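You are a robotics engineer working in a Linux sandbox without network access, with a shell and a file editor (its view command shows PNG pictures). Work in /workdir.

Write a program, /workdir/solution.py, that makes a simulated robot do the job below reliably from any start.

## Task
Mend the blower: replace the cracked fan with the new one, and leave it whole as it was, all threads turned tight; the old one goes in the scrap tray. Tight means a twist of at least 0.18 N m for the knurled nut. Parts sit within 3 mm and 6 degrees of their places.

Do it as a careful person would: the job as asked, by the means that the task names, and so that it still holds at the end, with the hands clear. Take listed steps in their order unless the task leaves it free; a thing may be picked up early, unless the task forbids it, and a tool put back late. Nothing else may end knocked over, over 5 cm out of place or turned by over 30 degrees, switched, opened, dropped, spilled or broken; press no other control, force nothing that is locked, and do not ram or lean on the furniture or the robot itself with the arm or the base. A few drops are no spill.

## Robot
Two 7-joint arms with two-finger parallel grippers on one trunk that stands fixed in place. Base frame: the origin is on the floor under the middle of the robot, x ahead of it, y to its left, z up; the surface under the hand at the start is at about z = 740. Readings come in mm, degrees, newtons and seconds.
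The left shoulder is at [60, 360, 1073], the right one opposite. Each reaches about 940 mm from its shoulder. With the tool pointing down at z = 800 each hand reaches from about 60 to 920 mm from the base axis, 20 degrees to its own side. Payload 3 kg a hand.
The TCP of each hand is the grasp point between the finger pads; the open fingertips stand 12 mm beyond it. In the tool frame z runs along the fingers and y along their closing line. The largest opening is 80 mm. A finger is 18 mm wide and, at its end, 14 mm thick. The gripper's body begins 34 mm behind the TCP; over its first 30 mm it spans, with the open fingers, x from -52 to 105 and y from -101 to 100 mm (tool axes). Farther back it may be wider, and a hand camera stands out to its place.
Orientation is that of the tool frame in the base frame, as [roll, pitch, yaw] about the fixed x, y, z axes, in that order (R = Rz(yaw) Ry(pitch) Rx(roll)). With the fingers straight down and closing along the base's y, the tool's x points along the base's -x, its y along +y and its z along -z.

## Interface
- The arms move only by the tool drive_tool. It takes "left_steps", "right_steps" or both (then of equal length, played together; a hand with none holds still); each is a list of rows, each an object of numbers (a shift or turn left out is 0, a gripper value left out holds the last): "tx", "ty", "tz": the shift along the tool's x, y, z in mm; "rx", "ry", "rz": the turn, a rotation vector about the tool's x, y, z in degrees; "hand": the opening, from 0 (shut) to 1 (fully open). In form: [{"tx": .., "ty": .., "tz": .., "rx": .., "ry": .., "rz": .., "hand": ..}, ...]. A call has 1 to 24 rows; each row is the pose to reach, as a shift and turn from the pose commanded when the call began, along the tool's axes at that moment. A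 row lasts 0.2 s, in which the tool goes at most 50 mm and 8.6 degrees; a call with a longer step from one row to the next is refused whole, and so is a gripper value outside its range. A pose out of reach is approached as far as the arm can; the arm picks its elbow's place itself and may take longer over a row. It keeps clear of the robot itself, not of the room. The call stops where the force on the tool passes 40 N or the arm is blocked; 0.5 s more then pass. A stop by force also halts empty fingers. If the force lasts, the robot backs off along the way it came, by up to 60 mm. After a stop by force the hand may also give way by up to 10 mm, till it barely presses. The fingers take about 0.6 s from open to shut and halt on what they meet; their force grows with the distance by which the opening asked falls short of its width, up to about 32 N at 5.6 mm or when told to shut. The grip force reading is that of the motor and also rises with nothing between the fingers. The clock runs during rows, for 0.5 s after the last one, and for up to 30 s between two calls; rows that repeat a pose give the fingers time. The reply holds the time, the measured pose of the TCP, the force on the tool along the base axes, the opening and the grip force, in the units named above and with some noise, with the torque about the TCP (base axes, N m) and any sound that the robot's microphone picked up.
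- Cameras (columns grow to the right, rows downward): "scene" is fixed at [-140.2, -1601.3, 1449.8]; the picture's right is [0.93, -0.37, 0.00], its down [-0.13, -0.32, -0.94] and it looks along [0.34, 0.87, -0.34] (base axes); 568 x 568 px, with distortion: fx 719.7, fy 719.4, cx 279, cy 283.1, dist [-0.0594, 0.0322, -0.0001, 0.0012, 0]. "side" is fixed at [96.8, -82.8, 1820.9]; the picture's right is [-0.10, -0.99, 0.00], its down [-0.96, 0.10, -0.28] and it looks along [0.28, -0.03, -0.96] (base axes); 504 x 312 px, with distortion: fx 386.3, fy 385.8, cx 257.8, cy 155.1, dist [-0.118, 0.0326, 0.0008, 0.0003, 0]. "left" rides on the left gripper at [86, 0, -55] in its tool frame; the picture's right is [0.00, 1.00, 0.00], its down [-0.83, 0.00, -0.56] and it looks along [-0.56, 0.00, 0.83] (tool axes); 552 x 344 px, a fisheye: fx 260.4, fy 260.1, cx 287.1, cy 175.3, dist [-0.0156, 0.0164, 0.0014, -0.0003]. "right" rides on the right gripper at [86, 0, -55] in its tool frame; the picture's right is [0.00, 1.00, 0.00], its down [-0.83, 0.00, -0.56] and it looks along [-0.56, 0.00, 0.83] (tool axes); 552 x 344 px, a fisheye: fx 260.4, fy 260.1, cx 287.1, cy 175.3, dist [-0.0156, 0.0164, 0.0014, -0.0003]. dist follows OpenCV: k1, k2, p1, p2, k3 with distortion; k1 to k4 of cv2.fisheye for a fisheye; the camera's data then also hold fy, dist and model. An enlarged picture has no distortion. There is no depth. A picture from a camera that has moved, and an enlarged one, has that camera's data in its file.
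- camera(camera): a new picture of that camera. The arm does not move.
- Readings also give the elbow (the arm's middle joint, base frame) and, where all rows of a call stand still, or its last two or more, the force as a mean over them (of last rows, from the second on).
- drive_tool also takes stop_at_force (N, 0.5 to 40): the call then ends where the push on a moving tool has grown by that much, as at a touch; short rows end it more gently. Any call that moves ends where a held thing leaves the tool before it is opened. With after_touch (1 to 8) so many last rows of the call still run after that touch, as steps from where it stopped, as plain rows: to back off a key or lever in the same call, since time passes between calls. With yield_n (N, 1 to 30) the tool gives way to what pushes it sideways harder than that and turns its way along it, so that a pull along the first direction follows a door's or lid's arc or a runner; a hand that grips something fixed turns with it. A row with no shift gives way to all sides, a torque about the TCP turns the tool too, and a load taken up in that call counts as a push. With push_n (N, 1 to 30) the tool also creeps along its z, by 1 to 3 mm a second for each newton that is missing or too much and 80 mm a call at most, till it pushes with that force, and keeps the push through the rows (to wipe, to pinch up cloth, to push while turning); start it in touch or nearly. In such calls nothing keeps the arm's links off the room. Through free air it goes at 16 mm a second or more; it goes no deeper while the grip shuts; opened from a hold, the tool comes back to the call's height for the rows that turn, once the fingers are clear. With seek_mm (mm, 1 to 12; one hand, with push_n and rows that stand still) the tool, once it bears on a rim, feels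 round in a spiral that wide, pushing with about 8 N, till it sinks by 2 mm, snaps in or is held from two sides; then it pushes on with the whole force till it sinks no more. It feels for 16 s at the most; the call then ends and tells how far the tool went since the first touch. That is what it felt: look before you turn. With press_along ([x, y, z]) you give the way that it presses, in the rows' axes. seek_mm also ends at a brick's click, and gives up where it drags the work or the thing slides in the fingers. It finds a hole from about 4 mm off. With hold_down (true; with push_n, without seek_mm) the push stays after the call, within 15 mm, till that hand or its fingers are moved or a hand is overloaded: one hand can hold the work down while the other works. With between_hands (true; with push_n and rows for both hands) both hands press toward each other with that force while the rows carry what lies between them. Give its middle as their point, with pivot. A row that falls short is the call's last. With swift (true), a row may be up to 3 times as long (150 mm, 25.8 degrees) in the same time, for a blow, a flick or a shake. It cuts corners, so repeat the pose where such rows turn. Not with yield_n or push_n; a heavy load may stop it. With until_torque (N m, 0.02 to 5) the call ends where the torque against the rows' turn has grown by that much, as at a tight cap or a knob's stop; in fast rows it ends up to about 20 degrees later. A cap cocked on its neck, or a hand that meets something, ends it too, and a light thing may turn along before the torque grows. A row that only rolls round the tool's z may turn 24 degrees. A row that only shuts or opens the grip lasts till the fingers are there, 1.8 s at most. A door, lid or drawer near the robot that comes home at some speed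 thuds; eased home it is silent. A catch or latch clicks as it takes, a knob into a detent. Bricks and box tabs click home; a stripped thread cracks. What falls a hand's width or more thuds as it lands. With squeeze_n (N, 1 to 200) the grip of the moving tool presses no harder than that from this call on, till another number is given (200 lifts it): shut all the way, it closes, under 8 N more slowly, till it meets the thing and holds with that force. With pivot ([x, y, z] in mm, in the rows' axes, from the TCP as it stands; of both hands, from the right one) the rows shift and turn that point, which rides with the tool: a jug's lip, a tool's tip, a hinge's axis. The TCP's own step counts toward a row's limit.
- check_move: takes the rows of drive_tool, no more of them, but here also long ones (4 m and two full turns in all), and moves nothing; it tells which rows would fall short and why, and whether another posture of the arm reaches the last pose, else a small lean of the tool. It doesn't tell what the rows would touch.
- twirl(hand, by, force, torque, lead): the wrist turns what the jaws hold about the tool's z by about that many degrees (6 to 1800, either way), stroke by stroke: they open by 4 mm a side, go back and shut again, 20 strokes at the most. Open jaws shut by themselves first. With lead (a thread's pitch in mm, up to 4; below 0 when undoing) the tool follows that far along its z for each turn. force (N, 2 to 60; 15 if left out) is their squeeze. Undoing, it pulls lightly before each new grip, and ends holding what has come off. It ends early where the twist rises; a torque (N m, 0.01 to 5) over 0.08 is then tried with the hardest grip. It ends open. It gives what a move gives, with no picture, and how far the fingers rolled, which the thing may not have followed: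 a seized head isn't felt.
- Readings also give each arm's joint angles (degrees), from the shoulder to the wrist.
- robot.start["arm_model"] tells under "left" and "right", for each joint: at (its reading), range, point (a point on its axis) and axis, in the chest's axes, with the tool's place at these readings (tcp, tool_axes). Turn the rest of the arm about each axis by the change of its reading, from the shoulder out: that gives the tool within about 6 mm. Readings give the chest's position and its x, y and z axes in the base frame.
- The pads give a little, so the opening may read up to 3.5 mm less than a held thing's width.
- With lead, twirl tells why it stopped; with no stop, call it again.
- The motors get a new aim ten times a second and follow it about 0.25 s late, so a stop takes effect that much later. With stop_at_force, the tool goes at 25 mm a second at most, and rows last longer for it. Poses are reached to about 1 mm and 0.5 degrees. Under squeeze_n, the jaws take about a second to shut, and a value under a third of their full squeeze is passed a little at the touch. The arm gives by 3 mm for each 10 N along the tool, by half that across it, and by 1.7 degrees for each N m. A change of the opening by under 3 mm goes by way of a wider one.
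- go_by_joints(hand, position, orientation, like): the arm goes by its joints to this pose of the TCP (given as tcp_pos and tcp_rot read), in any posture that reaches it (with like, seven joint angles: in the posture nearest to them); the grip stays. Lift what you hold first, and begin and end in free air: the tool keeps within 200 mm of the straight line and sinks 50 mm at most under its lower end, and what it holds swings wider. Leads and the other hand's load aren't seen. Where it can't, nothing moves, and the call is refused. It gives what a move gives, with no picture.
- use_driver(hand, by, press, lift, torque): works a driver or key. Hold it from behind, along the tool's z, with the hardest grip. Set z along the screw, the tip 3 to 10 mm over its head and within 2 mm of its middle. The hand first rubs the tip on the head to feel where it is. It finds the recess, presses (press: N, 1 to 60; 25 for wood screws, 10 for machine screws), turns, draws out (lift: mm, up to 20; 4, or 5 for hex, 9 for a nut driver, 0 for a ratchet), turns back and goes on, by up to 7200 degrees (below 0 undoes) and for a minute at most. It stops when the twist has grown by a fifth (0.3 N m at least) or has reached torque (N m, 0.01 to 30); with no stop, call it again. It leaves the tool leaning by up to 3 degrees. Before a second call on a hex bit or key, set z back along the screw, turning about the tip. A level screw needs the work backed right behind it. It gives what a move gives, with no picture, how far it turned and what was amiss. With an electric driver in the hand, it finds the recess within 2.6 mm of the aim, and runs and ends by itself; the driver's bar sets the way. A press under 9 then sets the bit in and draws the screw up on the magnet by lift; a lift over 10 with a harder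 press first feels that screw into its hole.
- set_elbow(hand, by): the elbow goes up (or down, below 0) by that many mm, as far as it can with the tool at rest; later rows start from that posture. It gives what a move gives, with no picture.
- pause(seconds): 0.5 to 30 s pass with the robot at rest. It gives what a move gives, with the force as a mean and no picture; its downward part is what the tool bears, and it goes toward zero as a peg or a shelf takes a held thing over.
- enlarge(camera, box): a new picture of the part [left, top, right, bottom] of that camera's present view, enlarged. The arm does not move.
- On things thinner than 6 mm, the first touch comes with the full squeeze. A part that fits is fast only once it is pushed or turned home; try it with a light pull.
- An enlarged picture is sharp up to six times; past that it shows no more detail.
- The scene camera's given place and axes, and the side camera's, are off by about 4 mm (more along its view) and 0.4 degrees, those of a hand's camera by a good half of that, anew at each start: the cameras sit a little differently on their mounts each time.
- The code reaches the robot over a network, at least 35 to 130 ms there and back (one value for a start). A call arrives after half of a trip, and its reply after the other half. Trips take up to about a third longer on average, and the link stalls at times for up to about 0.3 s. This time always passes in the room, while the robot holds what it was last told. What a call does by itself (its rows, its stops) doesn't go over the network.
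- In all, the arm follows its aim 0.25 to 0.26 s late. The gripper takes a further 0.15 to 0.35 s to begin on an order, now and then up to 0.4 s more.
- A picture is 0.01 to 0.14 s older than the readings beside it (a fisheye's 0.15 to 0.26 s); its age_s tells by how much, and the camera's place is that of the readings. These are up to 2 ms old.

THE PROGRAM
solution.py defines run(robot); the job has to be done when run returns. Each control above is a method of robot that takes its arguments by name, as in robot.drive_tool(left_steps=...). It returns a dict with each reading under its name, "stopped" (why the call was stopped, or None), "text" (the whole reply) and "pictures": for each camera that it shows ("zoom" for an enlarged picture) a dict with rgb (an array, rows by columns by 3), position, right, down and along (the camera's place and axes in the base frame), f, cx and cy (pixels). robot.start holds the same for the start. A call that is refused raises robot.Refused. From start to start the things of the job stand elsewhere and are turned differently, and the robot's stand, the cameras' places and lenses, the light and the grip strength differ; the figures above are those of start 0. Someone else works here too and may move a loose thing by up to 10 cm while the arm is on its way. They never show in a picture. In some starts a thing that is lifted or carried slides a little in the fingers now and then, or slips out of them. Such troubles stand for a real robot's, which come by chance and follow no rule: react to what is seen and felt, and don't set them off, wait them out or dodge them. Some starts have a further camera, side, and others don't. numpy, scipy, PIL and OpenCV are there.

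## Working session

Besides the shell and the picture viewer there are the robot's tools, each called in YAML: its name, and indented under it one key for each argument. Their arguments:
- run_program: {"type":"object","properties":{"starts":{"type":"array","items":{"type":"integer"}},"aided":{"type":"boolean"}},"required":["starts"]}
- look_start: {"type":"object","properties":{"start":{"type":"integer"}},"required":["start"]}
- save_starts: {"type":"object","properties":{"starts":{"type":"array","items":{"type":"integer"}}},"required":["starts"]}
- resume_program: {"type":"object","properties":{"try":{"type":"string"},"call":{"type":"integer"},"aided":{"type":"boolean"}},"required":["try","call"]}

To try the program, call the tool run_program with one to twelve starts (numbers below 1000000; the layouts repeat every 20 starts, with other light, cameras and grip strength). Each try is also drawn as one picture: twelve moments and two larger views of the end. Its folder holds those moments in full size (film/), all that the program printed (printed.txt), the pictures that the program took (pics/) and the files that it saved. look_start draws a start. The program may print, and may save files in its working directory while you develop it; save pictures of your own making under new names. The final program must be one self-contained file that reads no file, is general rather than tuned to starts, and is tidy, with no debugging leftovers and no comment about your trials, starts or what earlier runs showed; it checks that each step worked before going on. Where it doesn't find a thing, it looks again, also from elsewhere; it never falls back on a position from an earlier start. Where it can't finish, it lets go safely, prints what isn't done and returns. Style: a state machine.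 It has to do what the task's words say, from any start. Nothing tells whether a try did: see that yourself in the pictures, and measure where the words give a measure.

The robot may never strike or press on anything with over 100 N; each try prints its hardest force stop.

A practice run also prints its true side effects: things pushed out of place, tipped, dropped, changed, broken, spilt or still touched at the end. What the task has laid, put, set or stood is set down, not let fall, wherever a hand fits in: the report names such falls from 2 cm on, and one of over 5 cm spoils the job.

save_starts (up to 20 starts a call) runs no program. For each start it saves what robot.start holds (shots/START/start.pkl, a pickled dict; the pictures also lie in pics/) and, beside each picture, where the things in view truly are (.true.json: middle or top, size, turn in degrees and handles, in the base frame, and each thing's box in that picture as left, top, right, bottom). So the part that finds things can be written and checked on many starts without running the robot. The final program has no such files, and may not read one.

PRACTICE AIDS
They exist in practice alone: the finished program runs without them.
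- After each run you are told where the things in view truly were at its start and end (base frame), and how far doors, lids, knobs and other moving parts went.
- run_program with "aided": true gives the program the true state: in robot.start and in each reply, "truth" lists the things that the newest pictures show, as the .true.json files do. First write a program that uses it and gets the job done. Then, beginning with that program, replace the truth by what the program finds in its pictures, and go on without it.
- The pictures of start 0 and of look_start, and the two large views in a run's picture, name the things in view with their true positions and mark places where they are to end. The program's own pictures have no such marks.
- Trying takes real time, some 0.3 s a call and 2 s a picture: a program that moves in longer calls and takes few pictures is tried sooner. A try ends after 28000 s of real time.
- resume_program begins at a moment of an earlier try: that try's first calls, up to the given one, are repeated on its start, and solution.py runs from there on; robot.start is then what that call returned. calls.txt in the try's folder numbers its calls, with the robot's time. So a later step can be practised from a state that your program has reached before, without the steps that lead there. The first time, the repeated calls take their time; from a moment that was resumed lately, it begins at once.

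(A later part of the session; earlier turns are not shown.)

```bash
cd /workdir; cat src/b_vision.py
```

```text
# ---------------------------------------------------------------- pictures

class View:
    """A picture of a hand camera, with the tool's pose and opening at that time.

    `mount` corrects the camera's given place: a shift and a turn in tool axes.
    """

    def __init__(self, picture, tcp, tool, opening, mount):
        self.picture, self.tcp, self.tool, self.opening, self.mount = picture, tcp, tool, opening, mount
        self.image = picture['rgb'].astype(np.float32)

    def project(self, points, mount=None):
        mount = self.mount if mount is None else mount
        lens = self.picture
        axes = np.array([lens['right'], lens['down'], lens['along']]).T
        axes = Rotation.from_rotvec(self.tool @ mount[3:], degrees=True).as_matrix() @ axes
        x, y, z = np.moveaxis((points - lens['position'] - self.tool @ mount[:3]) @ axes, -1, 0)
        if lens.get('model') == 'fisheye':
            off_axis = np.hypot(x, y) + 1e-9
            angle = np.arctan2(off_axis, z)
            scale = angle * np.polyval([*lens['dist'][::-1], 1.0], angle ** 2) / off_axis
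        else:
            scale = 1.0 / np.maximum(z, 1e-3)
        return np.stack([lens['cx'] + lens['f'] * scale * x,
                         lens['cy'] + lens.get('fy', lens['f']) * scale * y], -1)

    def sample(self, points):
        """Colours at a 2-d array of points, and which of them the picture shows."""
        pixels = self.project(points).astype(np.float32)
        colours = cv2.remap(self.image, pixels[..., 0], pixels[..., 1], cv2.INTER_LINEAR)
        rows, columns = self.image.shape[:2]
        inside = ((pixels > 1) & (pixels < (columns - 2, rows - 2))).all(-1)
        return colours, inside

    def clear_of_hand(self, points):
        """Which points neither the fingers nor the gripper's body hide."""
        eye = (np.array(self.picture['position']) - self.tcp) @ self.tool
        ray = (points - self.picture['position']) @ self.tool
        crossing = eye + ray * ((12.0 - eye[0]) / np.minimum(ray[..., :1], -1e-6))
        beside, behind = np.abs(crossing[..., 1]), crossing[..., 2]
        return (behind > 18) | ((beside < self.opening / 2 - 8) & (behind > -22))

    def tints(self, points):
        """Masks of the colours in the job, judged against the bench's green."""
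        red, green, blue = np.moveaxis(self.image + 2, -1, 0)
        bench = (green > 1.15 * red) & (green > 1.03 * blue) & (green > 40)
        usual = np.median(self.image[bench] + 2, 0) if bench.sum() > 500 else np.array([100.0, 140.0, 125.0])
        colours, seen = self.sample(points)
        seen &= self.clear_of_hand(points) & (colours.max(-1) > 12)
        red, green, blue = np.moveaxis(np.log((colours + 2) / usual), -1, 0)
        warm, cool = red - green, blue - green
        masks = {'green': (np.abs(warm) < 0.16) & (np.abs(cool) < 0.13),
                 'white': (warm > 0.18) & (warm < 0.55) & (cool > -0.05) & (green > 0.15),
                 'tan': (warm > 0.25) & (warm < 0.65) & (cool < -0.08) & (cool > -0.5),
                 'brass': (warm > 0.45) & (cool < -0.5),
                 'red': (warm > 0.7) & (cool > -0.25)}
        return {'seen': seen, **{name: mask & seen for name, mask in masks.items()}}


def square(half, cell):
    """x and y of the cells of a square about the origin."""
    steps = np.arange(-math.ceil(half / cell), math.ceil(half / cell) + 1) * cell
    return np.meshgrid(steps, steps, indexing='ij')


def plane(origin, half, cell, axis=UP):
    """Points of a square about origin, at right angles to axis."""
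    x, y = square(half, cell)
    frame = frame_about(axis)
    return origin + x[..., None] * frame[:, 0] + y[..., None] * frame[:, 1]


def correlate(field, kernel):
    return signal.fftconvolve(field, kernel[::-1, ::-1], 'same')


def peak(scores, points, origin, reach):
    """The best score within reach of origin, and its index."""
    scores = np.where(np.linalg.norm(points - origin, axis=-1) <= reach, scores, -np.inf)
    index = np.unravel_index(np.argmax(scores), scores.shape)
    return float(scores[index]), index


def edge_field(view, points):
    """The edges on a square of points, each as its direction doubled."""
    colours, inside = view.sample(points)
    shades = cv2.GaussianBlur(np.log(colours + 15), (0, 0), 0.7)
    slope = np.gradient(shades, axis=0) + 1j * np.gradient(shades, axis=1)
    edges = (slope ** 2).sum(-1) / ((np.abs(slope) ** 2).sum(-1) + 0.03 ** 2)
    return edges * ndimage.binary_erosion(inside, iterations=3)


def vote_circles(views, shape, top, axis, reach, cell):
    """Where, within reach of top and in its plane, edges run as the shape's circles do."""
    level = shape.circles[0][1]
    radii = [radius for radius, height in shape.circles if height == level]
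    origin = top + level * axis
    points = plane(origin, reach + max(radii) + 4 * cell, cell, axis)
    edges = sum(edge_field(view, points) for view in views) / len(views)
    x, y = square(max(radii) + 3 * cell, cell)
    rings = sum(np.exp(-((np.hypot(x, y) - radius) / cell) ** 2) / math.sqrt(radius) for radius in radii)
    votes = correlate(edges, rings / rings.sum() * np.exp(-2j * np.arctan2(y, x))).real
    score, index = peak(votes, points, origin, reach)
    return Pose(points[index] - level * axis, axis, score)


def find_askew(views, shape, middle, reach, others):
    """A part that may lie at any height and tilt; others are the tops of parts not to be taken for it.

    Each view makes its own guesses, and all views together choose among them.
    """
    cell = 3.6 if shape.circles[0][0] > 50 else 1.8

    def votes(voters, top, axes, rises, within, grain):
        return [vote_circles(voters, shape, top + rise * axis, axis, within, grain) for rise in rises for axis in axes]

    def refined(voters, pose, rises, within, tilt_step=6, rings=1):
        return likeliest(votes(voters, pose.top, axes_about(pose.axis, tilt_step, rings), rises, within, cell / 2))

    def first(count, poses):
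        return sorted(poses, key=lambda pose: -pose.support)[:count]

    def possible(view, pose):
        pixel = view.project(pose.top)
        return (BENCH_Z + 5 < pose.top[2] < RIM_Z + 60
                and all(np.linalg.norm(view.project(other) - pixel) > 20 for other in others))

    guesses = []
    for view in views:
        rough = votes([view], middle, axes_about(UP, 15, 4), range(-100, 101, 20), reach, cell)
        rough = first(25, [pose for pose in rough if possible(view, pose)])
        guesses += first(5, [refined([view], pose, (-7, 0, 7), 12.0) for pose in rough])
    poses = [refined(views, pose, range(-16, 17, 4), 20.0) for pose in guesses]
    return refined(views, likeliest(poses), (-2, 0, 2), 4.0, 3, 2) if poses else None


def circle_points(shape, top, axis):
    """Points all round the shape's circles, and the outward direction at each."""
    frame = frame_about(axis)
    points, outward = [], []
    for radius, height in shape.circles:
        angles = np.linspace(0, 2 * math.pi, round(16 * math.sqrt(radius)), endpoint=False)
        outward.append(np.outer(np.cos(angles), frame[:, 0]) + np.outer(np.sin(angles), frame[:, 1]))
        points.append(top + height * axis + radius * outward[-1])
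    return np.concatenate(points), np.concatenate(outward)


def trace_edges(view, points, outward, window):
    """The edge nearest to each point: its pixel, the mm per pixel across it, and whether there is one."""
    step = window / 10
    offsets = np.arange(-13, 14) * step
    colours, inside = view.sample(points[:, None] + offsets[:, None] * outward[:, None])
    slope = np.linalg.norm(ndimage.gaussian_filter1d(colours, 1.5, axis=1, order=1), axis=-1)
    crest = (slope >= np.roll(slope, 1, 1)) & (slope > np.roll(slope, -1, 1)) & (np.abs(offsets) <= window)
    merit = crest * slope * np.exp(-(offsets / window) ** 2)
    best = np.clip(merit.argmax(1), 1, len(offsets) - 2)
    before, height, after = (slope[np.arange(len(points)), best + k] for k in (-1, 0, 1))
    between = np.clip(0.5 * (after - before) / np.maximum(2 * height - before - after, 1e-9), -0.5, 0.5)
    edge = points + (offsets[best] + step * between)[:, None] * outward
    pixels = view.project(edge)
    along = view.project(edge + 0.1 * np.cross(np.cross(outward[0], outward[1]), outward)) - pixels
    across = along[:, ::-1] * (1, -1)
    across /= ((view.project(edge + 0.1 * outward) - pixels) * across).sum(1, keepdims=True) / 0.1
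    found = inside.all(1) & crest.any(1) & (height > 0.3) & (height > 1.5 * np.median(slope, 1))
    return pixels, across, found


def fit_circles(views, shape, pose, slack, calibrate=False):
    """Refine a pose on the edges in the views.

    slack is how far it may be off: sideways, in height and in tilt. With
    calibrate the camera's mount is refined too, for which the views must differ.
    """
    sideways, height, tilt = slack
    spread = np.array([sideways, sideways, height, tilt, tilt] + [3.0 * calibrate] * 3 + [0.3 * calibrate] * 3)
    free = spread > 0
    mount, first_mount = views[0].mount, views[0].mount.copy()

    def unpack(values):
        change = np.zeros(11)
        change[free] = values * spread[free]
        axis = Rotation.from_rotvec([*change[3:5], 0], degrees=True).apply(pose.axis)
        return pose.top + change[:3], axis, first_mount + change[5:]

    def misses(values, traces):
        top, axis, trial_mount = unpack(values)
        points = circle_points(shape, top, axis)[0]
        return np.concatenate([((pixels - view.project(points, trial_mount)) * across).sum(1)[found]
                               for view, (pixels, across, found) in zip(views, traces)])

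    def cost(values, traces):
        miss = misses(values, traces) / 0.3
        weight = math.sqrt(60.0 * len(views) / max(len(miss), 1))
        return np.concatenate([weight * np.sign(miss) * np.sqrt(np.log1p(miss ** 2)), values])

    values = np.zeros(free.sum())
    for window in (1.6, 1.1, 0.8):
        top, axis, mount[:] = unpack(values)
        points, outward = circle_points(shape, top, axis)
        traces = [trace_edges(view, points, outward, window) for view in views]
        values = optimize.least_squares(cost, values, args=(traces,), x_scale='jac', ftol=1e-4).x
    top, axis, mount[:] = unpack(values)
    return Pose(top, axis, (np.abs(misses(values, traces)) < 0.35).sum() / (len(points) * len(views)))


def blade_waves(mask, cell):
    """How strongly a mask repeats three times round each cell; the phase gives the blades' turn."""
    x, y = square(75, cell)
    band = (np.hypot(x, y) > 30) & (np.hypot(x, y) < 70)
    return correlate(mask.astype(float), band * np.exp(3j * np.arctan2(y, x)) / band.sum())


def find_fan(view, tint, top, reach):
    """A three-bladed thing of this tint: its pose, and the turn of its blades."""
    cell = 2.5
    blades = top - 24.0 * UP
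    points = plane(blades, reach + 110, cell)
    tints = view.tints(points)
    radius = np.hypot(*square(105, cell))
    hub, around = radius < 18, (radius > 90) & (radius < 105)
    own = tints[tint]
    ground = tints['green'] if tint == 'white' else tints['seen'] & ~own
    contrast = own.astype(float) - ground
    waves = blade_waves(contrast, cell)
    scores = (np.abs(waves) + 0.15 * correlate(contrast, hub / hub.sum())
              - 0.3 * correlate(contrast, around / around.sum()))
    score, index = peak(scores, points, blades, reach)
    return Pose(at_height(points[index], top[2]), UP, score), math.degrees(np.angle(waves[index])) / 3


def find_nut(view, top, reach):
    """A brass patch of the nut's size."""
    cell = 1.5
    middle = top - NUT.height / 2 * UP
    points = plane(middle, reach + 35, cell)
    brass = view.tints(points)['brass'].astype(float)
    radius = np.hypot(*square(32, cell))
    inner, outer = radius < 15, (radius > 24) & (radius < 32)
    score, index = peak(correlate(brass, inner / inner.sum() - outer / outer.sum()), points, middle, reach)
    return Pose(at_height(points[index], top[2]), UP, score)


def find_tray(view, near, reach):
    """The red square of the scrap tray: the middle of its rim, and its turn."""
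    cell = 3.0
    near = at_height(near, TRAY_RIM_Z)
    points = plane(near, reach + TRAY_SIDE, cell)
    tints = view.tints(points)
    contrast = tints['red'].astype(float) - tints['green']
    x, y = square(0.8 * TRAY_SIDE, cell)
    best = (-np.inf, None, None)
    for turn in range(0, 90, 5):
        spun = (x + 1j * y) * np.exp(-1j * math.radians(turn))
        out = np.maximum(np.abs(spun.real), np.abs(spun.imag)) - TRAY_SIDE / 2
        kernel = (out < 0).astype(float) - ((out >= 0) & (out < 15))
        score, index = peak(correlate(contrast, kernel / np.abs(kernel).sum()), points, near, reach)
        if score > best[0]:
            best = (score, points[index], turn)
    return Pose(best[1], UP, best[0]), best[2]
```

```bash
cd /workdir; cat src/c_arm.py
```

```text
# ---------------------------------------------------------------- arms

class Trouble(Exception):
    """A step has not worked."""


class Part:
    """What is known of a part: its top and axis as last seen, and its turn (while held, against the hand)."""

    def __init__(self, shape):
        self.shape, self.top, self.axis, self.turn = shape, None, UP, 0.0

    def place(self, top, axis=UP):
        self.top, self.axis = np.array(top, float), axis

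    @property
    def tilt(self):
        return angle_between(self.axis, UP)

    @property
    def depth(self):
        """How far it reaches under its top, at the most."""
        return self.shape.height + self.shape.radius * math.sin(math.radians(self.tilt))

    @property
    def lies_flat(self):
        """On the bench or in the tray."""
        return self.tilt < 4 and self.top[2] < TRAY_FLOOR_Z + self.shape.height + 5


class Link:
    """The robot and its newest readings."""

    def __init__(self, robot):
        self.robot, self.readings = robot, robot.start

    def act(self, control, **arguments):
        try:
            self.readings = getattr(self.robot, control)(**arguments)
        except self.robot.Refused as refusal:
            raise Trouble(f'{control} was refused: {refusal}') from refusal
        return self.readings


def tool_axes(yaw, pitch):
    """The tool pointing down, turned by yaw and leaning about its closing line by pitch."""
    return turned('z', yaw) @ np.diag([-1.0, 1.0, -1.0]) @ turned('y', pitch)


class Arm:
    """One arm with its gripper and camera. Yaw counts on past a half turn, as the wrist does."""

    REACH = (305.0, 740.0)

    def __init__(self, link, side):
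        self.link, self.side = link, side
        self.sign = 1 if side == 'left' else -1
        self.shoulder = np.array([60.0, 360.0 * self.sign, 1073.0])
        self.mount, self.calibrated = np.zeros(6), False
        self.full_view = None
        self.held, self.hold = None, np.zeros(3)

    def reading(self, name):
        return self.link.readings[f'{self.side}_{name}']

    @property
    def tcp(self):
        return np.array(self.reading('tcp_pos'), float)

    @property
    def axes(self):
        return turned('xyz', self.reading('tcp_rot'))

    @property
    def opening(self):
        return self.reading('gripper_width')

    @property
    def pitch(self):
        return math.degrees(math.atan2(self.axes[2, 0], -self.axes[2, 2]))

    @property
    def yaw(self):
        roughly = self.bearing(self.tcp) + self.sign * self.reading('joint angles')[6]
        return roughly + wrapped(math.degrees(math.atan2(-self.axes[0, 1], self.axes[1, 1])) - roughly)

    @property
    def held_top(self):
        return self.tcp + self.axes @ self.hold

    def within_reach(self, place):
        """The place itself, or the nearest one at its height that the hand gets to with ease."""
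        way = (place - self.shoulder) * (1, 1, 0)
        length = np.linalg.norm(way)
        return place + way * (np.clip(length, *self.REACH) / length - 1)

    def bearing(self, place):
        return math.degrees(math.atan2(place[1] - self.shoulder[1], place[0] - self.shoulder[0]))

    def yaw_range(self, place):
        """The yaws that the wrist takes with ease at a place."""
        middle = self.bearing(place) - 45.0 * self.sign
        return middle - 145.0, middle + 145.0

    def drive(self, rows, **options):
        """Play rows; tells whether they ran to their end."""
        start = self.tcp
        reply = self.link.act('drive_tool', **{f'{self.side}_steps': rows}, **options)
        if self.held and self.opening < self.held.shape.width - 12:
            part = self.forget_hold()
            part.place(self.tcp + (start - self.tcp) * 80 / max(apart(start, self.tcp), 160))
            raise Trouble(f'the {part.shape.name} has left the fingers')
        return not reply['stopped']

    def follow(self, poses, opening=None, **options):
        """Pass through (place, axes) poses, a row each."""
        place, axes = self.tcp, self.axes
        for first in range(0, len(poses), 24):
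            rows = []
            for target, target_axes in poses[first:first + 24]:
                step = [*(axes.T @ (target - place)), *Rotation.from_matrix(axes.T @ target_axes).as_rotvec(degrees=True)]
                rows.append(dict(zip(('tx', 'ty', 'tz', 'rx', 'ry', 'rz'), map(float, step))))
            if opening is not None:
                rows[0]['hand'] = opening / 80.0
            if not self.drive(rows, **options):
                return False
            place, axes = target, target_axes
        return True

    def move(self, to, yaw=None, pitch=0.0, pace=30.0, opening=None):
        """Go straight to a pose through free air, starting and ending softly."""
        start, first_yaw, first_pitch = self.tcp, self.yaw, self.pitch
        yaw = first_yaw if yaw is None else yaw
        count = math.ceil(max(np.linalg.norm(to - start) / pace,
                              math.hypot(yaw - first_yaw, pitch - first_pitch) / 5.5, 0.1))
        shares = [t * t * (3 - 2 * t) for t in np.arange(1, count + 1) / count]
        poses = [(start + share * (to - start), tool_axes(first_yaw + share * (yaw - first_yaw),
                                                          first_pitch + share * (pitch - first_pitch)))
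                 for share in shares]
        if not self.follow(poses + poses[-1:] * (1 < count < 24), opening):
            raise Trouble(f"the {self.side} hand was stopped: {self.link.readings['stopped']}")
        if np.linalg.norm(self.tcp - to) > 12 or abs(self.yaw - yaw) > 6:
            raise Trouble(f'the {self.side} hand fell short of its aim')

    def settle(self, to, yaw=None, pitch=0.0, within=0.7):
        """Move, then correct what is left over."""
        yaw = self.yaw if yaw is None else yaw
        for _ in range(5):
            if np.linalg.norm(self.tcp - to) < within and math.hypot(self.yaw - yaw, self.pitch - pitch) < 1.0:
                break
            self.move(to, yaw, pitch, pace=15.0)

    def feel(self, shift, force, pace=2.5):
        """Shift slowly; tells whether that force was met on the way."""
        count = math.ceil(np.linalg.norm(shift) / pace + 1e-6)
        poses = [(self.tcp + shift * k / count, self.axes) for k in range(1, count + 1)]
        return not self.follow(poses, stop_at_force=force)

    def roll(self, yaw, rise=0.0, pace=23.0, **options):
        """Turn about the tool's own axis; tells whether it went all the way."""
        by = self.yaw - yaw
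        count = min(24, max(1, math.ceil(abs(by) / pace)))
        return self.drive([{'rz': by * k / count, 'tz': -rise * k / count} for k in range(1, count + 1)], **options)

    def swing(self, yaw, pace):
        """Make the most of a long turn on the spot, where the wrist alone can."""
        yaw = float(np.clip(yaw, *self.yaw_range(self.tcp)))
        if abs(yaw - self.yaw) > 40 and abs(self.pitch) < 2:
            self.roll(yaw, pace=pace)

    def grip(self, part):
        self.drive([{'hand': 0.0}])
        if abs(self.opening - part.shape.width) > 3.5:
            width = self.opening
            self.release(part.shape.width + 18)
            raise Trouble(f'the fingers shut to {width:.0f} mm, which is not the {part.shape.name}')
        self.held, self.hold = part, np.array([0.0, 0.0, part.shape.grip])
        part.turn -= self.yaw

    def forget_hold(self):
        part, self.held = self.held, None
        part.turn += self.yaw
        return part

    def release(self, opening):
        if self.held:
            self.forget_hold()
        self.drive([{'hand': opening / 80.0}])

    def look(self):
        picture = self.link.robot.camera(camera=self.side)['pictures'][self.side]
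        self.full_view = View(picture, self.tcp, self.axes, self.opening, self.mount)
        return self.full_view

    def look_closely(self, middle, radius):
        """An enlarged view of a level disc."""
        known = self.full_view
        angles = np.linspace(0, 2 * math.pi, 24)
        outline = middle + radius * np.stack([np.cos(angles), np.sin(angles), 0 * angles], 1)
        pixels = known.project(known.tcp + (outline - self.tcp) @ self.axes @ known.tool.T)
        centre, half = (pixels.min(0) + pixels.max(0)) / 2, max(np.ptp(pixels, axis=0).max() / 2, 45)
        size = np.array(known.image.shape[1::-1])
        low, high = np.clip(centre - half, 0, size - 40), np.clip(centre + half, 40, size)
        picture = self.link.robot.enlarge(camera=self.side, box=[int(v) for v in (*low, *high)])['pictures']['zoom']
        return View(picture, self.tcp, self.axes, self.opening, self.mount)


# ---------------------------------------------------------------- bench

class BenchMap:
    """Free bench and tall things on it, from views taken high above."""

    CELL = 5.0

    def __init__(self, views, blower, low_things):
        x, y = np.meshgrid(np.arange(100, 1050, self.CELL), np.arange(-850, 850, self.CELL), indexing='ij')
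        self.points = np.stack([x, y, np.full_like(x, BENCH_Z)], -1)
        tints = [view.tints(self.points) for view in views]
        green = ndimage.binary_opening(np.any([tint['green'] for tint in tints], 0), iterations=2)
        patches, _ = ndimage.label(green)
        free = patches == 1 + np.argmax(np.bincount(patches.ravel())[1:])
        free |= ndimage.binary_closing(free)
        bench = cv2.fillConvexPoly(np.zeros(free.shape, np.uint8), cv2.convexHull(np.argwhere(free)[:, ::-1]), 1) > 0
        tall = bench & ~free & ~ndimage.binary_dilation(np.any([tint['red'] for tint in tints], 0), iterations=2)
        for middle, radius in [(blower, 150.0), *low_things]:
            tall &= self.distance(middle) > radius
        self.room = self.CELL * ndimage.distance_transform_edt(free)
        self.headroom = self.CELL * ndimage.distance_transform_edt(~ndimage.binary_opening(tall, iterations=4))

    def distance(self, place):
        return np.linalg.norm(self.points[..., :2] - place[:2], axis=-1)

    def read(self, field, places):
        cells = np.rint((places[..., :2] - self.points[0, 0, :2]) / self.CELL).astype(int)
        return field[tuple(np.moveaxis(np.clip(cells, 0, np.array(field.shape) - 1), -1, 0))]

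    def way_width(self, start, end):
        """How near a straight way comes to anything tall but the blower."""
        return self.read(self.headroom, np.linspace(start, end, 25)).min(0)

    def best_stance(self, arm, place, blower, axis=UP, pitches=(0,)):
        """The yaw and pitch at which a hand at this place is clear of things, and lies best along an axis."""
        corners = np.array([(x, y, -34.0) for x in np.linspace(-55, 130, 9) for y in np.linspace(-101, 101, 9)])

        def clearance(stance):
            body = place + corners @ tool_axes(*stance).T
            beside, over = np.linalg.norm((body - blower)[:, :2], axis=1) - HOUSING.radius, body[:, 2] - RIM_Z
            return min(self.read(self.headroom, body).min(), np.maximum(beside, 8 * over).min(),
                       8 * (body[:, 2].min() - TRAY_FLOOR_Z - NEW_FAN.height), 25.0)

        def merit(stance):
            return 10 * clearance(stance) - np.abs(axis @ tool_axes(*stance)) @ (250, 500, 0) - 0.2 * abs(stance[0])

        low, high = arm.yaw_range(place)
        best = max(((yaw, pitch) for yaw in range(-270, 271, 15) if low <= yaw <= high for pitch in pitches), key=merit)
        if clearance(best) < -8:
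            raise Trouble('there is no room for the hand')
        return best

    def free_spot(self, arm, radius, blower, avoid):
        """A place near the blower where this arm can lay down a thing, and pick it up again."""
        from_blower, from_shoulder = self.distance(blower), self.distance(arm.shoulder)
        margins = [3 * (self.room - radius - 40), self.headroom - 170, 2 * (from_blower - 250),
                   self.way_width(np.broadcast_to(blower, self.points.shape), self.points) - 150,
                   5 * (arm.REACH[1] - from_shoulder), 10 * (from_shoulder - arm.REACH[0] - 25),
                   2 * (self.points[..., 0] - 280),
                   arm.sign * (self.points[..., 1] - blower[1]) - 60]
        margins += [self.distance(middle) - radius - keep for middle, keep in avoid]
        merit = 8 * sum(np.minimum(margin, 0) for margin in margins) - from_blower
        index = np.unravel_index(np.argmax(merit), merit.shape)
        if self.room[index] < radius + 5:
            raise Trouble('there is no free place on the bench')
        return self.points[index]
```

```bash
cd /workdir; cat src/d_job.py
```

```text
# ---------------------------------------------------------------- the job

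THREAD_PITCH = 1.25
SHAFT_TIP_Z = RIM_Z - 9.0
TIGHTENING_TORQUE = 0.27
OVER_BLOWER_Z = RIM_Z + 60.0
LOOKOUT_Z = BENCH_Z + 245.0
OVER_ALL_Z = BENCH_Z + 325.0
LEAST_SUPPORT = 0.45


def measure(view, shape, near, reach, rises=(0.0,), slack=(3.0, 1.0, 0.0)):
    """The pose of a part that stands about upright near a place, or by one of these rises over it."""
    cell = 0.8 if shape.circles[0][0] > 50 else 0.4
    votes = [vote_circles([view], shape, near + rise * UP, UP, reach, cell) for rise in rises]
    top, axis, _ = fit_circles([view], shape, likeliest(votes), slack)
    return Pose(top, axis, vote_circles([view], shape, top, axis, cell, cell).support)


def find(view, shape, near, reach):
    """Roughly where a part stands upright, at the height of near and within reach of it; or None."""
    if shape is NUT:
        pose, least = find_nut(view, near, reach), 0.5
    elif shape in (NEW_FAN, OLD_FAN):
        pose, least = find_fan(view, 'white' if shape is NEW_FAN else 'tan', near, reach)[0], 0.55
    else:
        pose, least = vote_circles([view], shape, near, UP, reach, 2.0), 0.3
    return pose if pose.support >= least else None


Step = namedtuple('Step', 'aim hand part again')


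class Job:
    """The state machine. Each state is a method that returns the next state."""

    STEPS = {
        'survey': Step('find the blower, the new fan and the tray', None, None, 'survey'),
        'pull_guard': Step('take the guard off', 'left', 'guard', 'pull_guard'),
        'park_guard': Step('lay the guard aside', 'left', 'guard', 'pull_guard'),
        'undo_nut': Step('undo the nut', 'right', 'nut', 'undo_nut'),
        'park_nut': Step('lay the nut aside', 'right', 'nut', 'undo_nut'),
        'pull_old_fan': Step('take the cracked fan out', 'right', 'old_fan', 'pull_old_fan'),
        'scrap_old_fan': Step('lay the cracked fan in the scrap tray', 'right', 'old_fan', 'pull_old_fan'),
        'pick_new_fan': Step('pick up the new fan', 'left', 'new_fan', 'pick_new_fan'),
        'bring_new_fan': Step('bring the new fan to the shaft', 'left', 'new_fan', 'pick_new_fan'),
        'seat_new_fan': Step('slide the new fan home', 'left', 'new_fan', 'pick_new_fan'),
        'pick_nut': Step('pick up the nut', 'right', 'nut', 'pick_nut'),
        'bring_nut': Step('bring the nut to the shaft', 'right', 'nut', 'pick_nut'),
        'start_nut': Step('start the nut on its thread', 'right', 'nut', 'pick_nut'),
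        'run_nut_down': Step('run the nut down', 'right', 'nut', 'pick_nut'),
        'tighten_nut': Step('tighten the nut', 'right', 'nut', 'pick_nut'),
        'pick_guard': Step('pick up the guard', 'left', 'guard', 'pick_guard'),
        'bring_guard': Step('bring the guard to the housing', 'left', 'guard', 'pick_guard'),
        'press_guard': Step('press the guard on', 'left', 'guard', 'pick_guard'),
    }
    MOST_TROUBLES = 6

    def __init__(self, robot):
        self.link = Link(robot)
        self.left, self.right = Arm(self.link, 'left'), Arm(self.link, 'right')
        self.housing, self.guard, self.nut = Part(HOUSING), Part(GUARD), Part(NUT)
        self.old_fan, self.new_fan = Part(OLD_FAN), Part(NEW_FAN)
        self.parts = (self.guard, self.nut, self.old_fan, self.new_fan)
        self.tray = self.bench = self.blade_turn = None
        self.bad_spots = []
        self.step = self.STEPS['survey']

    def run(self):
        state, troubles = 'survey', Counter()
        while state != 'done':
            self.step = self.STEPS.get(state, self.step)
            try:
                state = getattr(self, state)()
            except Trouble as trouble:
                print(f'Could not {self.step.aim}: {trouble}.')
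                troubles[self.step.again] += 1
                state = 'recover' if troubles[self.step.again] <= self.MOST_TROUBLES else 'give_up'

    # ------------------------------------------------------------ getting about

    def travel(self, arm, to, yaw, pitch=0.0, opening=None):
        """Bring an empty hand to a pose, over whatever stands in between."""
        if apart(arm.tcp, to) < 45 and (abs(yaw - arm.yaw) < 20 or min(arm.tcp[2], to[2]) > RIM_Z):
            height = min(arm.tcp[2], to[2])
        elif self.bench and self.bench.way_width(arm.tcp, to) > 150:
            height = OVER_BLOWER_Z
        else:
            height = OVER_ALL_Z
        if arm.tcp[2] < height - 5:
            arm.move(at_height(arm.tcp, height))
        arm.swing(yaw, pace=23.0)
        if to[2] < height - 5:
            arm.move(at_height(to, height), yaw, pitch)
        arm.move(to, yaw, pitch, opening=opening)

    def stand_aside(self, arm):
        """Take a hand out of the other's way."""
        rest = np.array([430.0, 500.0 * arm.sign, OVER_ALL_Z])
        if np.linalg.norm(arm.tcp - rest) > 30:
            self.travel(arm, rest, 0.0, opening=80.0)

    def hover(self, arm, top, yaw=None, over=55.0):
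        """Put the hand where its camera sees all of a part."""
        self.stand_aside(self.right if arm is self.left else self.left)
        if yaw is None:
            yaw = 0.0 if top[2] > RIM_Z - 40 else self.easy_yaw(arm, top)
        self.travel(arm, arm.within_reach(top + over * UP + 25.0 * tool_axes(yaw, 0)[:, 0]), yaw, opening=80.0)

    def easy_yaw(self, arm, top):
        return self.bench.best_stance(arm, top, self.housing.top)[0]

    def seat(self, shape):
        """Where the top of a part belongs on the blower."""
        return at_height(self.housing.top, shape.seat)

    def on_blower(self, part):
        """Whether a part is on the blower's axis, if not yet home."""
        return (apart(part.top, self.housing.top) < 4 and part.tilt < 4
                and -3 < part.top[2] - part.shape.seat < 14)

    def riders(self):
        return [part for part in self.parts if self.on_blower(part)]

    def note_blower(self, place, riders):
        """The blower stands at this place, and these parts with it."""
        for part in (self.housing, *riders):
            part.place(at_height(place, part.top[2]))

    # ------------------------------------------------------------ looking

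    def close_up(self, arm, shape, top, **options):
        view = arm.look_closely(top + shape.circles[0][1] * UP, shape.circles[0][0] + 14)
        return measure(view, shape, top, 12.0, **options)

    def sight(self, arm, part):
        """Hover over a part that should stand upright, and measure where it is."""
        shape = part.shape
        for _ in range(5):
            self.hover(arm, part.top)
            pose = self.close_up(arm, shape, part.top) if arm.calibrated else None
            measured = pose and pose.support > LEAST_SUPPORT
            if not measured:
                pose = find(arm.look(), shape, part.top, 130.0) or self.search(arm, shape, part.top)
            if not pose:
                break
            shift = apart(pose.top, part.top)
            part.place(at_height(pose.top, part.top[2]))
            if measured and shift < 7:
                return
            if not arm.calibrated and shift < 25:
                self.calibrate(arm, part)
        raise Trouble(f'the {shape.name} is not to be seen where it was')

    def sight_blower(self, arm):
        """Measure where the housing stands."""
        riders = self.riders()
        self.sight(arm, self.housing)
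        self.note_blower(self.housing.top, riders)

    def search(self, arm, shape, near):
        """Look for an upright part from higher up, and from several sides."""
        for ahead, aside, z in ((-30, 0, 0), (-120, 120, 80), (-60, -120, 40)):
            place = np.array([np.clip(near[0] + ahead, 330, 620), near[1] + aside * arm.sign, OVER_ALL_Z + z])
            self.travel(arm, arm.within_reach(place), 0.0, 12.0, opening=80.0)
            pose = find(arm.look(), shape, near, 450.0)
            if pose:
                return pose
        return None

    def calibrate(self, arm, part):
        """Find how the camera sits on its mount, from views of a large round part from three sides."""
        shape = part.shape
        views, poses = [], []
        for yaw, over in ((-180.0 * arm.sign, 55.0), (-90.0 * arm.sign, 120.0), (0.0, 55.0)):
            self.hover(arm, part.top, yaw, over)
            views.append(arm.look_closely(part.top + shape.circles[0][1] * UP, shape.circles[0][0] + 14))
            poses.append(measure(views[-1], shape, part.top, 15.0, range(-8, 9, 2), slack=(3.0, 3.0, 0.0)))
        top = at_height((poses[0].top + poses[2].top) / 2, part.top[2])
        arm.mount[:3] = views[2].tool.T @ (top - poses[2].top)
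        pose = fit_circles(views, shape, Pose(top, UP, 0), (2.0, 0.0, 0.0), calibrate=True)
        if pose.support < 0.35:
            arm.mount[:] = 0
            raise Trouble(f'the views of the {shape.name} do not agree')
        part.place(pose.top)
        arm.calibrated = True

    def look_about(self, arm, part, near):
        """Look from up to three sides for a part that lies near a place, in whatever way; its pose, or None.

        It stands upright if two views, taking it so, put it at the same place.
        """
        shape, views, upright = part.shape, [], []
        for yaw in (0.0, -90.0 * arm.sign, -180.0 * arm.sign):
            self.hover(arm, at_height(near, LOOKOUT_Z), yaw, over=0.0)
            view = arm.look()
            for z in [shape.seat] * (apart(near, self.housing.top) < 200) + [BENCH_Z + shape.height]:
                rough = find(view, shape, at_height(near, z), 150.0)
                pose = rough and self.close_up(arm, shape, rough.top, rises=range(-4, 15, 2), slack=(3.0, 3.0, 3.0))
                if pose and pose.support > 0.62:
                    if any(np.linalg.norm((pose.top - top) * (1, 1, 0.5)) < 2.5 for top in upright):
                        return pose
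                    upright.append(pose.top)
            views.append(arm.look_closely(at_height(near, RIM_Z - 50), 150.0))
        others = [other.top for other in self.parts if other is not part and not self.on_blower(other)]
        pose = find_askew(views, shape, at_height(near, RIM_Z - 30), 120.0, others)
        return pose if pose and pose.support > 0.42 else None

    def track_down(self, arm, part):
        """Find a part that has fallen or been moved."""
        shape = part.shape
        arm.move(at_height(arm.tcp, max(arm.tcp[2], LOOKOUT_Z)))
        pose = self.look_about(arm, part, part.top)
        if not pose:
            rough = self.search(arm, shape, at_height(part.top, BENCH_Z + shape.height))
            pose = rough and self.look_about(arm, part, rough.top)
        if not pose:
            raise Trouble(f'the {shape.name} is nowhere to be seen')
        part.place(pose.top, pose.axis)

    def check_home(self, arm, part, within):
        """Look whether a part that has just been let go sits in its place on the blower."""
        shape = part.shape
        self.hover(arm, at_height(self.housing.top, max(shape.seat, RIM_Z)))
        if shape is not GUARD:
            self.sight_blower(arm)
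        pose = self.close_up(arm, shape, self.seat(shape), rises=range(-2, 9, 2), slack=(3.0, 3.0, 3.0))
        if pose.support < LEAST_SUPPORT:
            raise Trouble(f'the {shape.name} is not to be seen on the blower')
        part.place(pose.top, pose.axis)
        if not self.on_blower(part) or part.top[2] > shape.seat + within or part.tilt > 2:
            raise Trouble(f'the {shape.name} is not home')

    # ------------------------------------------------------------ handling

    def take(self, arm, part, yaw=None, pitch=0.0, standoff=18.0):
        """Come down on a part that has just been sighted, and grip it."""
        yaw = arm.yaw if yaw is None else yaw
        place, back = part.top + part.shape.grip * UP, -tool_axes(yaw, pitch)[:, 2]
        self.travel(arm, place + standoff * back, yaw, pitch, opening=part.shape.width + 18)
        if not arm.feel(place - arm.tcp, 6.0, pace=4.0):
            arm.settle(place, yaw, pitch)
        elif (arm.tcp - place) @ back > 4:
            raise Trouble(f'the fingers met something over the {part.shape.name}')
        arm.grip(part)

    def leave(self, arm):
        """Let go of the held part and rise from it."""
        arm.release(arm.held.shape.width + 18)
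        arm.move(arm.tcp + 30 * UP, pace=15.0)

    def carry(self, arm, to, yaw):
        """Take the held part to over a place, just clear of the blower."""
        part = arm.held
        height = RIM_Z + 10 + part.shape.radius / 10 + part.depth
        if arm.tcp[2] < height - 3:
            if apart(arm.tcp, self.housing.top) > 200:
                arm.move(at_height(arm.tcp, height), pace=20.0)
            elif arm.feel((height - arm.tcp[2]) * UP, 10.0 if part.tilt < 4 else 5.0, pace=5.0):
                raise Trouble(f'the {part.shape.name} sticks')
        arm.swing(yaw, pace=15.0)
        arm.move(at_height(to, height), yaw, pace=25.0)

    def set_down(self, arm, place):
        """Lower the held part until the bench or the tray takes it at this place."""
        part = arm.held
        top = place + part.shape.height * UP
        arm.move(place + (part.depth + 20) * UP, pace=20.0)
        if not arm.feel((top[2] - 10 - arm.tcp[2]) * UP, 3.0, pace=2.0):
            raise Trouble(f'nothing took the weight of the {part.shape.name}')
        part.place(top)
        self.leave(arm)

    def park(self, arm):
        """Lay the held part on a free piece of bench."""
        shape = arm.held.shape
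        others = [(part.top, part.shape.radius + 60) for part in self.parts if part is not arm.held and part.lies_flat]
        spot = self.bench.free_spot(arm, max(shape.radius, 30.0), self.housing.top, others + self.bad_spots)
        try:
            self.carry(arm, spot, self.easy_yaw(arm, spot + shape.height * UP))
            self.set_down(arm, spot)
        except Trouble:
            if arm.held:
                self.bad_spots.append((spot, 40.0))
            raise

    def line_up(self, arm, yaw, foot_z, most_tilt):
        """Bring the held part onto the blower's axis, its foot at this height."""
        part, shape = arm.held, arm.held.shape
        self.carry(arm, self.housing.top, yaw)
        pose = self.close_up(arm, shape, arm.tcp - shape.grip * UP, rises=range(-8, 5, 2), slack=(3.0, 3.0, 5.0))
        if pose.support < 0.38 or angle_between(pose.axis, -arm.axes[:, 2]) > most_tilt:
            raise Trouble(f'the {shape.name} has shifted in the fingers')
        arm.hold = (pose.top - arm.tcp) @ arm.axes
        pitch = -math.degrees(math.asin(-(pose.axis @ arm.axes)[0]))
        top = at_height(self.housing.top, foot_z + shape.height)
        aim = top - tool_axes(yaw, pitch) @ arm.hold
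        arm.move(aim + 10 * UP, yaw, pitch, pace=15.0)
        if arm.feel(aim - arm.tcp, 4.0):
            raise Trouble(f'the {shape.name} met something over the blower')
        arm.settle(aim, yaw, pitch, within=0.6)
        part.place(top)

    def regrip_nut(self, yaw):
        """Take a new hold of the nut on the shaft."""
        arm = self.right
        arm.release(NUT.width + 12)
        arm.roll(yaw)
        arm.settle(self.nut.top + NUT.grip * UP, yaw, within=0.9)
        arm.grip(self.nut)

    def turn_nut(self, yaw, **options):
        """One stroke along the thread; tells whether it went all the way."""
        arm, first_yaw = self.right, self.right.yaw
        through = arm.roll(yaw, (yaw - first_yaw) / 360 * THREAD_PITCH, **options)
        self.nut.top[2] = max(self.nut.top[2] + (arm.yaw - first_yaw) / 360 * THREAD_PITCH, NUT.seat)
        return through

    @staticmethod
    def is_fast(arm, pull=4.0):
        """A light pull tells whether the blower has hold of the part in the hand."""
        before = arm.tcp
        fast = arm.feel(6 * UP, pull, pace=1.0) and arm.tcp[2] < before[2] + 2.5
        if fast:
            arm.move(before)
        return fast

    def let_go(self, arm):
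        """Put down what a hand still holds: aside if it is free, else where it sticks."""
        if arm.held and not arm.feel(6 * UP, 4.0, pace=1.0):
            self.park(arm)
        if arm.held:
            self.leave(arm)

    def lower_away(self, arm):
        """As a last resort, set what a hand still holds on whatever is under it."""
        if arm.held:
            arm.feel((BENCH_Z - arm.tcp[2]) * UP, 3.0)
            self.leave(arm)

    # ------------------------------------------------------------ states

    def survey(self):
        views = []
        for x, y in ((475.0, 280.0), (400.0, 400.0), (560.0, 220.0)):
            for arm in (self.left, self.right):
                self.travel(arm, np.array([x, y * arm.sign, BENCH_Z + 490]), 0.0, 12.0, opening=80.0)
            views += [self.left.look(), self.right.look()]
            middle = np.array([550.0, 0.0, 0.0])
            guard, fan = ([find(view, shape, at_height(middle, z), 600.0) for view in views]
                          for shape, z in ((GUARD, GUARD.seat), (NEW_FAN, BENCH_Z + NEW_FAN.height)))
            tray = [pose for pose, _ in (find_tray(view, middle, 700.0) for view in views) if pose.support > 0.6]
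            if any(guard) and any(fan) and tray:
                guard, fan, self.tray = (likeliest(filter(None, poses)).top for poses in (guard, fan, tray))
                self.new_fan.place(fan)
                for part in (self.housing, self.old_fan, self.nut, self.guard):
                    part.place(at_height(guard, part.shape.seat))
                self.bench = BenchMap(views, guard, [(fan, 100.0)])
                return 'pull_guard'
        raise Trouble('not all of them are in view')

    def pull_guard(self):
        arm = self.left
        if self.guard.lies_flat:
            return 'undo_nut'
        self.sight(arm, self.guard)
        self.note_blower(self.guard.top, (self.nut, self.old_fan))
        self.take(arm, self.guard)
        if arm.feel(20 * UP, 25.0):
            raise Trouble('the guard sticks')
        return 'park_guard'

    def park_guard(self):
        self.park(self.left)
        self.sight(self.left, self.guard)
        return 'undo_nut'

    def undo_nut(self):
        arm = self.right
        if self.nut.lies_flat:
            return 'pull_old_fan'
        self.sight_blower(arm)
        if self.blade_turn is None:
            self.blade_turn = find_fan(arm.look(), 'tan', self.seat(OLD_FAN), 10.0)[1]
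        low, high = arm.yaw_range(self.housing.top)
        self.take(arm, self.nut, low)
        for _ in range(16):
            near_end = self.nut.top[2] > NUT.seat + 4.5
            if near_end and not self.is_fast(arm, 7.0):
                return 'park_nut'
            if arm.yaw > low + 10:
                self.regrip_nut(low)
            self.turn_nut(high, until_torque=0.15 if near_end else 1.0)
        raise Trouble('the nut does not come off')

    def park_nut(self):
        self.park(self.right)
        self.sight(self.right, self.nut)
        return 'pull_old_fan'

    def pull_old_fan(self):
        self.sight(self.right, self.old_fan)
        self.take(self.right, self.old_fan)
        return 'scrap_old_fan'

    def scrap_old_fan(self):
        arm = self.right
        self.carry(arm, self.tray, self.easy_yaw(arm, self.tray + 10 * UP))
        pose, _ = find_tray(arm.look(), self.tray, 130.0)
        if pose.support < 0.2:
            raise Trouble('the tray is not in view')
        self.tray = pose.top
        arm.move(at_height(self.tray, arm.tcp[2]))
        self.set_down(arm, at_height(self.tray, TRAY_FLOOR_Z))
        self.sight(arm, self.old_fan)
        if apart(self.old_fan.top, self.tray) > 30:
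            raise Trouble('the cracked fan is not in the tray')
        return 'pick_new_fan'

    def pick_new_fan(self):
        arm = self.left
        self.sight_blower(arm)
        self.sight(arm, self.new_fan)
        if self.on_blower(self.new_fan):
            self.take(arm, self.new_fan)
            return 'seat_new_fan'
        self.new_fan.turn = find_fan(arm.look(), 'white', self.new_fan.top, 10.0)[1]
        self.take(arm, self.new_fan)
        return 'bring_new_fan'

    def bring_new_fan(self):
        yaw = wrapped(self.blade_turn - self.new_fan.turn + 30, 120.0) - 30
        self.line_up(self.left, yaw, SHAFT_TIP_Z + 5, 5.0)
        return 'seat_new_fan'

    def seat_new_fan(self):
        arm = self.left
        if not arm.feel((NEW_FAN.seat + 4 - arm.held_top[2]) * UP, 5.0):
            arm.feel(-8 * UP, 4.0, pace=0.8)
        if arm.held_top[2] > NEW_FAN.seat + 2:
            arm.drive([{}, {}], push_n=10.0, seek_mm=4.0)
        if abs(arm.held_top[2] - NEW_FAN.seat) > 3:
            raise Trouble('the fan does not slide down the shaft')
        self.leave(arm)
        self.check_home(arm, self.new_fan, 2.5)
        return 'pick_nut'

    def pick_nut(self):
        arm = self.right
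        self.sight_blower(arm)
        self.sight(arm, self.nut)
        if self.on_blower(self.nut):
            self.take(arm, self.nut, arm.yaw_range(self.housing.top)[1])
            return 'start_nut'
        self.take(arm, self.nut)
        return 'bring_nut'

    def bring_nut(self):
        self.line_up(self.right, self.right.yaw_range(self.housing.top)[1], SHAFT_TIP_Z + 4, 3.0)
        return 'start_nut'

    def start_nut(self):
        arm = self.right
        low, high = arm.yaw_range(self.housing.top)
        for _ in range(3):
            if not arm.feel(-13 * UP, 4.0, pace=2.0):
                raise Trouble('the nut does not meet the shaft')
            arm.roll(low, push_n=4.0, until_torque=0.15)
            self.nut.place(at_height(self.housing.top, arm.held_top[2]))
            if self.is_fast(arm):
                return 'run_nut_down'
            arm.roll(high)
        raise Trouble('the thread does not catch')

    def run_nut_down(self):
        low, high = self.right.yaw_range(self.housing.top)
        for _ in range(14):
            self.regrip_nut(high)
            near_seat = self.nut.top[2] < NUT.seat + 3.2
            if not self.turn_nut(low, pace=12.0 if near_seat else 23.0, until_torque=0.12) and near_seat:
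                return 'tighten_nut'
        raise Trouble('the nut does not come to its seat')

    def tighten_nut(self):
        arm = self.right
        self.nut.place(self.seat(NUT))
        self.regrip_nut(arm.yaw_range(self.housing.top)[1] - 100)
        reply = self.link.act('twirl', hand=arm.side, by=720.0, torque=TIGHTENING_TORQUE, lead=THREAD_PITCH, force=30.0)
        self.leave(arm)
        if 'rose to the torque' not in reply['text']:
            raise Trouble('the twist did not rise')
        self.check_home(arm, self.nut, 2.0)
        return 'pick_guard'

    def pick_guard(self):
        arm = self.left
        if self.on_blower(self.guard):
            self.sight(arm, self.guard)
            self.take(arm, self.guard)
            return 'press_guard'
        self.sight_blower(arm)
        self.sight(arm, self.guard)
        self.take(arm, self.guard)
        return 'bring_guard'

    def bring_guard(self):
        yaw = float(np.clip(-self.guard.turn, *self.left.yaw_range(self.housing.top)))
        self.line_up(self.left, yaw, RIM_Z + 4, 5.0)
        return 'press_guard'

    def press_guard(self):
        arm = self.left
        arm.feel((GUARD.seat - 6 - arm.held_top[2]) * UP, 10.0, pace=2.0)
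        if 'snap' not in str(self.link.readings.get('heard')) and not self.is_fast(arm):
            raise Trouble('the guard has not snapped on')
        self.leave(arm)
        self.check_home(arm, self.guard, 1.5)
        self.stand_aside(arm)
        print('The blower is mended.')
        return 'done'

    def recover(self):
        """After trouble: empty the hand and find the step's part again."""
        if not self.step.part:
            return self.step.again
        arm, part = getattr(self, self.step.hand), getattr(self, self.step.part)
        self.let_go(arm)
        riders = self.riders()
        self.track_down(arm, part)
        if part.tilt < 2.5 and abs(part.top[2] - part.shape.seat) < 2.5:
            self.note_blower(part.top, riders)
        in_the_open = part.lies_flat and apart(part.top, self.housing.top) > 190
        return self.step.again if in_the_open or self.on_blower(part) else 'put_straight'

    def put_straight(self):
        """Take a part that lies awkwardly, as nearly along its axis as there is room for, and lay it flat."""
        arm, part = getattr(self, self.step.hand), getattr(self, self.step.part)
        yaw, pitch = self.bench.best_stance(arm, part.top, self.housing.top, part.axis, range(-15, 46, 5))
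        self.travel(arm, at_height(part.top, LOOKOUT_Z), yaw, pitch)
        self.take(arm, part, yaw, pitch, standoff=50.0)
        self.park(arm)
        self.sight(arm, part)
        return self.step.again

    def give_up(self):
        for arm in (self.left, self.right):
            for action in (self.let_go, self.lower_away, self.stand_aside):
                try:
                    action(arm)
                except Trouble as trouble:
                    print(f'Could not clear the {arm.side} hand: {trouble}.')
        steps = list(self.STEPS.values())
        print('Not done:', '; '.join(step.aim for step in steps[steps.index(self.step):]) + '.')
        return 'done'


def run(robot):
    Job(robot).run()
```

```bash
cd /workdir; cat dev/hooks.py; cat dev/show.sh; ls runs | tail -5; ls dev
```

```text
# ===== development hooks =====
import pickle as _pk, sys as _sys, io as _io, os as _os
np.set_printoptions(precision=1, suppress=True, linewidth=250)
_log = open('log.txt', 'w')
def LOG(*a): print(*a, file=_log, flush=True)
_print = print
def print(*a, **k):
    _print(*a, **k)
    if 'file' not in k: _print('>>>', *a, file=_log, flush=True)
_S = {'n': 0, 'truth': {}, 'state': '', 'job': None}
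_NAMES = {'housing': 'fan housing', 'guard': 'fan guard', 'nut': 'knurled nut', 'new fan': 'fan', 'cracked fan': 'cracked fan'}
def _top(t):
    xy = t['handles'][0] if 'handles' in t else t['centre']
    return np.array([xy[0], xy[1], t['foot_top_z'][1]])
class _Spy:
    def __init__(s, robot): s.r = robot; s.start = robot.start; s.Refused = robot.Refused
    def __getattr__(s, name):
        def call(**kw):
            o = getattr(s.r, name)(**kw)
            for t in o.get('truth') or []: _S['truth'][t['name']] = t
            if name not in ('camera', 'enlarge'):
                side = kw.get('hand') or ('left' if 'left_steps' in kw else 'right' if 'right_steps' in kw else _S.get('side', 'left')); _S['side'] = side
                rows = kw.get(side + '_steps', [])
                ls = o['text'].split('\n'); k = [i for i, l in enumerate(ls) if l.startswith('chest axes')]
                LOG('   %.1f %s %s n%d %s' % (o['clock'], side[0], name[:5], len(rows), {a: b for a, b in kw.items() if 'steps' not in a and a != 'hand'} or ''), o[side+'_tcp_pos'], o[side+'_tcp_rot'], 'F', o[side+'_contact_force'], 'T', o[side+'_ft_torque'][2], 'w', o[side+'_gripper_width'], o[side+'_gripper_force'], ' | '.join(ls[k[0]+1:])[:200] if k else '')
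            return o
        return call
_vinit = View.__init__
def _v(s, *a):
    _vinit(s, *a); _S['n'] += 1; s.n = _S['n']
    p = dict(s.picture); p['rgb'] = cv2.imencode('.png', p['rgb'][..., ::-1])[1]
    _pk.dump(dict(picture=p, tcp=s.tcp, tool=s.tool, opening=s.opening, mount=s.mount.copy(), truth=dict(_S['truth']), state=_S['state'], caller=_sys._getframe(2).f_code.co_name), open('v%03d.pkl' % s.n, 'wb'))
View.__init__ = _v
def _err(shape, pose):
    t = _S['truth'].get(_NAMES[shape.name])
    return '' if t is None else 'err %s tilt %s yaw %s' % (pose.top - _top(t), t['tilt'], t['yaw'])
_measure, _find = measure, find
def measure(view, shape, *a, **k):
    p = _measure(view, shape, *a, **k)
    LOG('  MEASURE v%d' % view.n, shape.name, p.top, 'axis', p.axis[:2]*57.3, 'sup %.2f' % p.support, 'intool', (p.top-view.tcp)@view.tool, _err(shape, p))
    with open('meas.pkl', 'ab') as f: _pk.dump((view.n, shape.name, tuple(p)), f)
    return p
def find(view, shape, *a, **k):
    p = _find(view, shape, *a, **k)
    LOG('  FIND v%d' % view.n, shape.name, *((p.top, 'sup %.2f' % p.support, _err(shape, p)) if p else ('none',)))
    return p
_fa = find_askew
def find_askew(views, shape, *a):
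    import time; t0 = time.time()
    p = _fa(views, shape, *a)
    LOG('  ASKEW', [v.n for v in views], shape.name, *((p.top, 'tilt %.0f az %.0f' % (angle_between(p.axis, UP), math.degrees(math.atan2(p.axis[1], p.axis[0]))), 'sup %.2f' % p.support) if p else ('none',)), _S['truth'].get(_NAMES[shape.name]), '%.0fs' % (time.time() - t0))
    return p
def _wrap(name):
    f = getattr(Job, name)
    def g(s):
        _S['state'] = name
        LOG('STATE', name, s.link.readings['clock'], '| ' + '; '.join('%s %s %s %s' % (n, _top(t), t['yaw'], t['tilt']) for n, t in _S['truth'].items() if n in _NAMES.values()), '| mounts', np.round(s.left.mount, 2).tolist(), np.round(s.right.mount, 2).tolist())
        if name == STOP_AT: raise SystemExit
        return f(s)
    setattr(Job, name, g)
for _n in [*Job.STEPS, 'recover', 'put_straight', 'give_up']: _wrap(_n)
Job.MOST_TROUBLES = 3
STOP_AT = None
def run(robot):
    try: Job(_Spy(robot)).run()
    except SystemExit: pass
#!/bin/bash
# show.sh run 'start pattern' nlines part [all]
awk "/$2/{f=1} f" runs/$1/log.txt | { [ -z "$5" ] && grep -vE "^   [0-9]" || cat; } | python3 -c "
import sys,re
for l in sys.stdin:
    l=l.rstrip()
    if l.startswith('STATE'):
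        h,b=l.split('|')[:2]; l=h+'; '.join(x.strip() for x in b.split(';') if re.match(r'\s*(fan housing|$4) \[',x))
    l=re.sub(r\"'name'.*?'centre'\",'c',l); l=re.sub(r\"'size'.*?\]\",'',l)
    print(l[:215])
" | head -$3
023_start121
023_start124
023_start128
023_start132
024_start115
ask1.py
ask2.py
ba.py
col.py
drift.py
drops1.py
drops_view.py
e1.py
e10.py
e11.py
e2.py
e3.py
e4.py
e5.py
e6.py
e7.py
e8.py
e9.py
hooks.py
inject.py
lib.py
lib2.py
mont.py
mos.py
nut1.py
nut2.py
plan1.py
prof.py
show.sh
slips.py
sup1.py
sup2.py
sup3.py
t1.py
t2.py
t3.py
t4.py
vis.py
```

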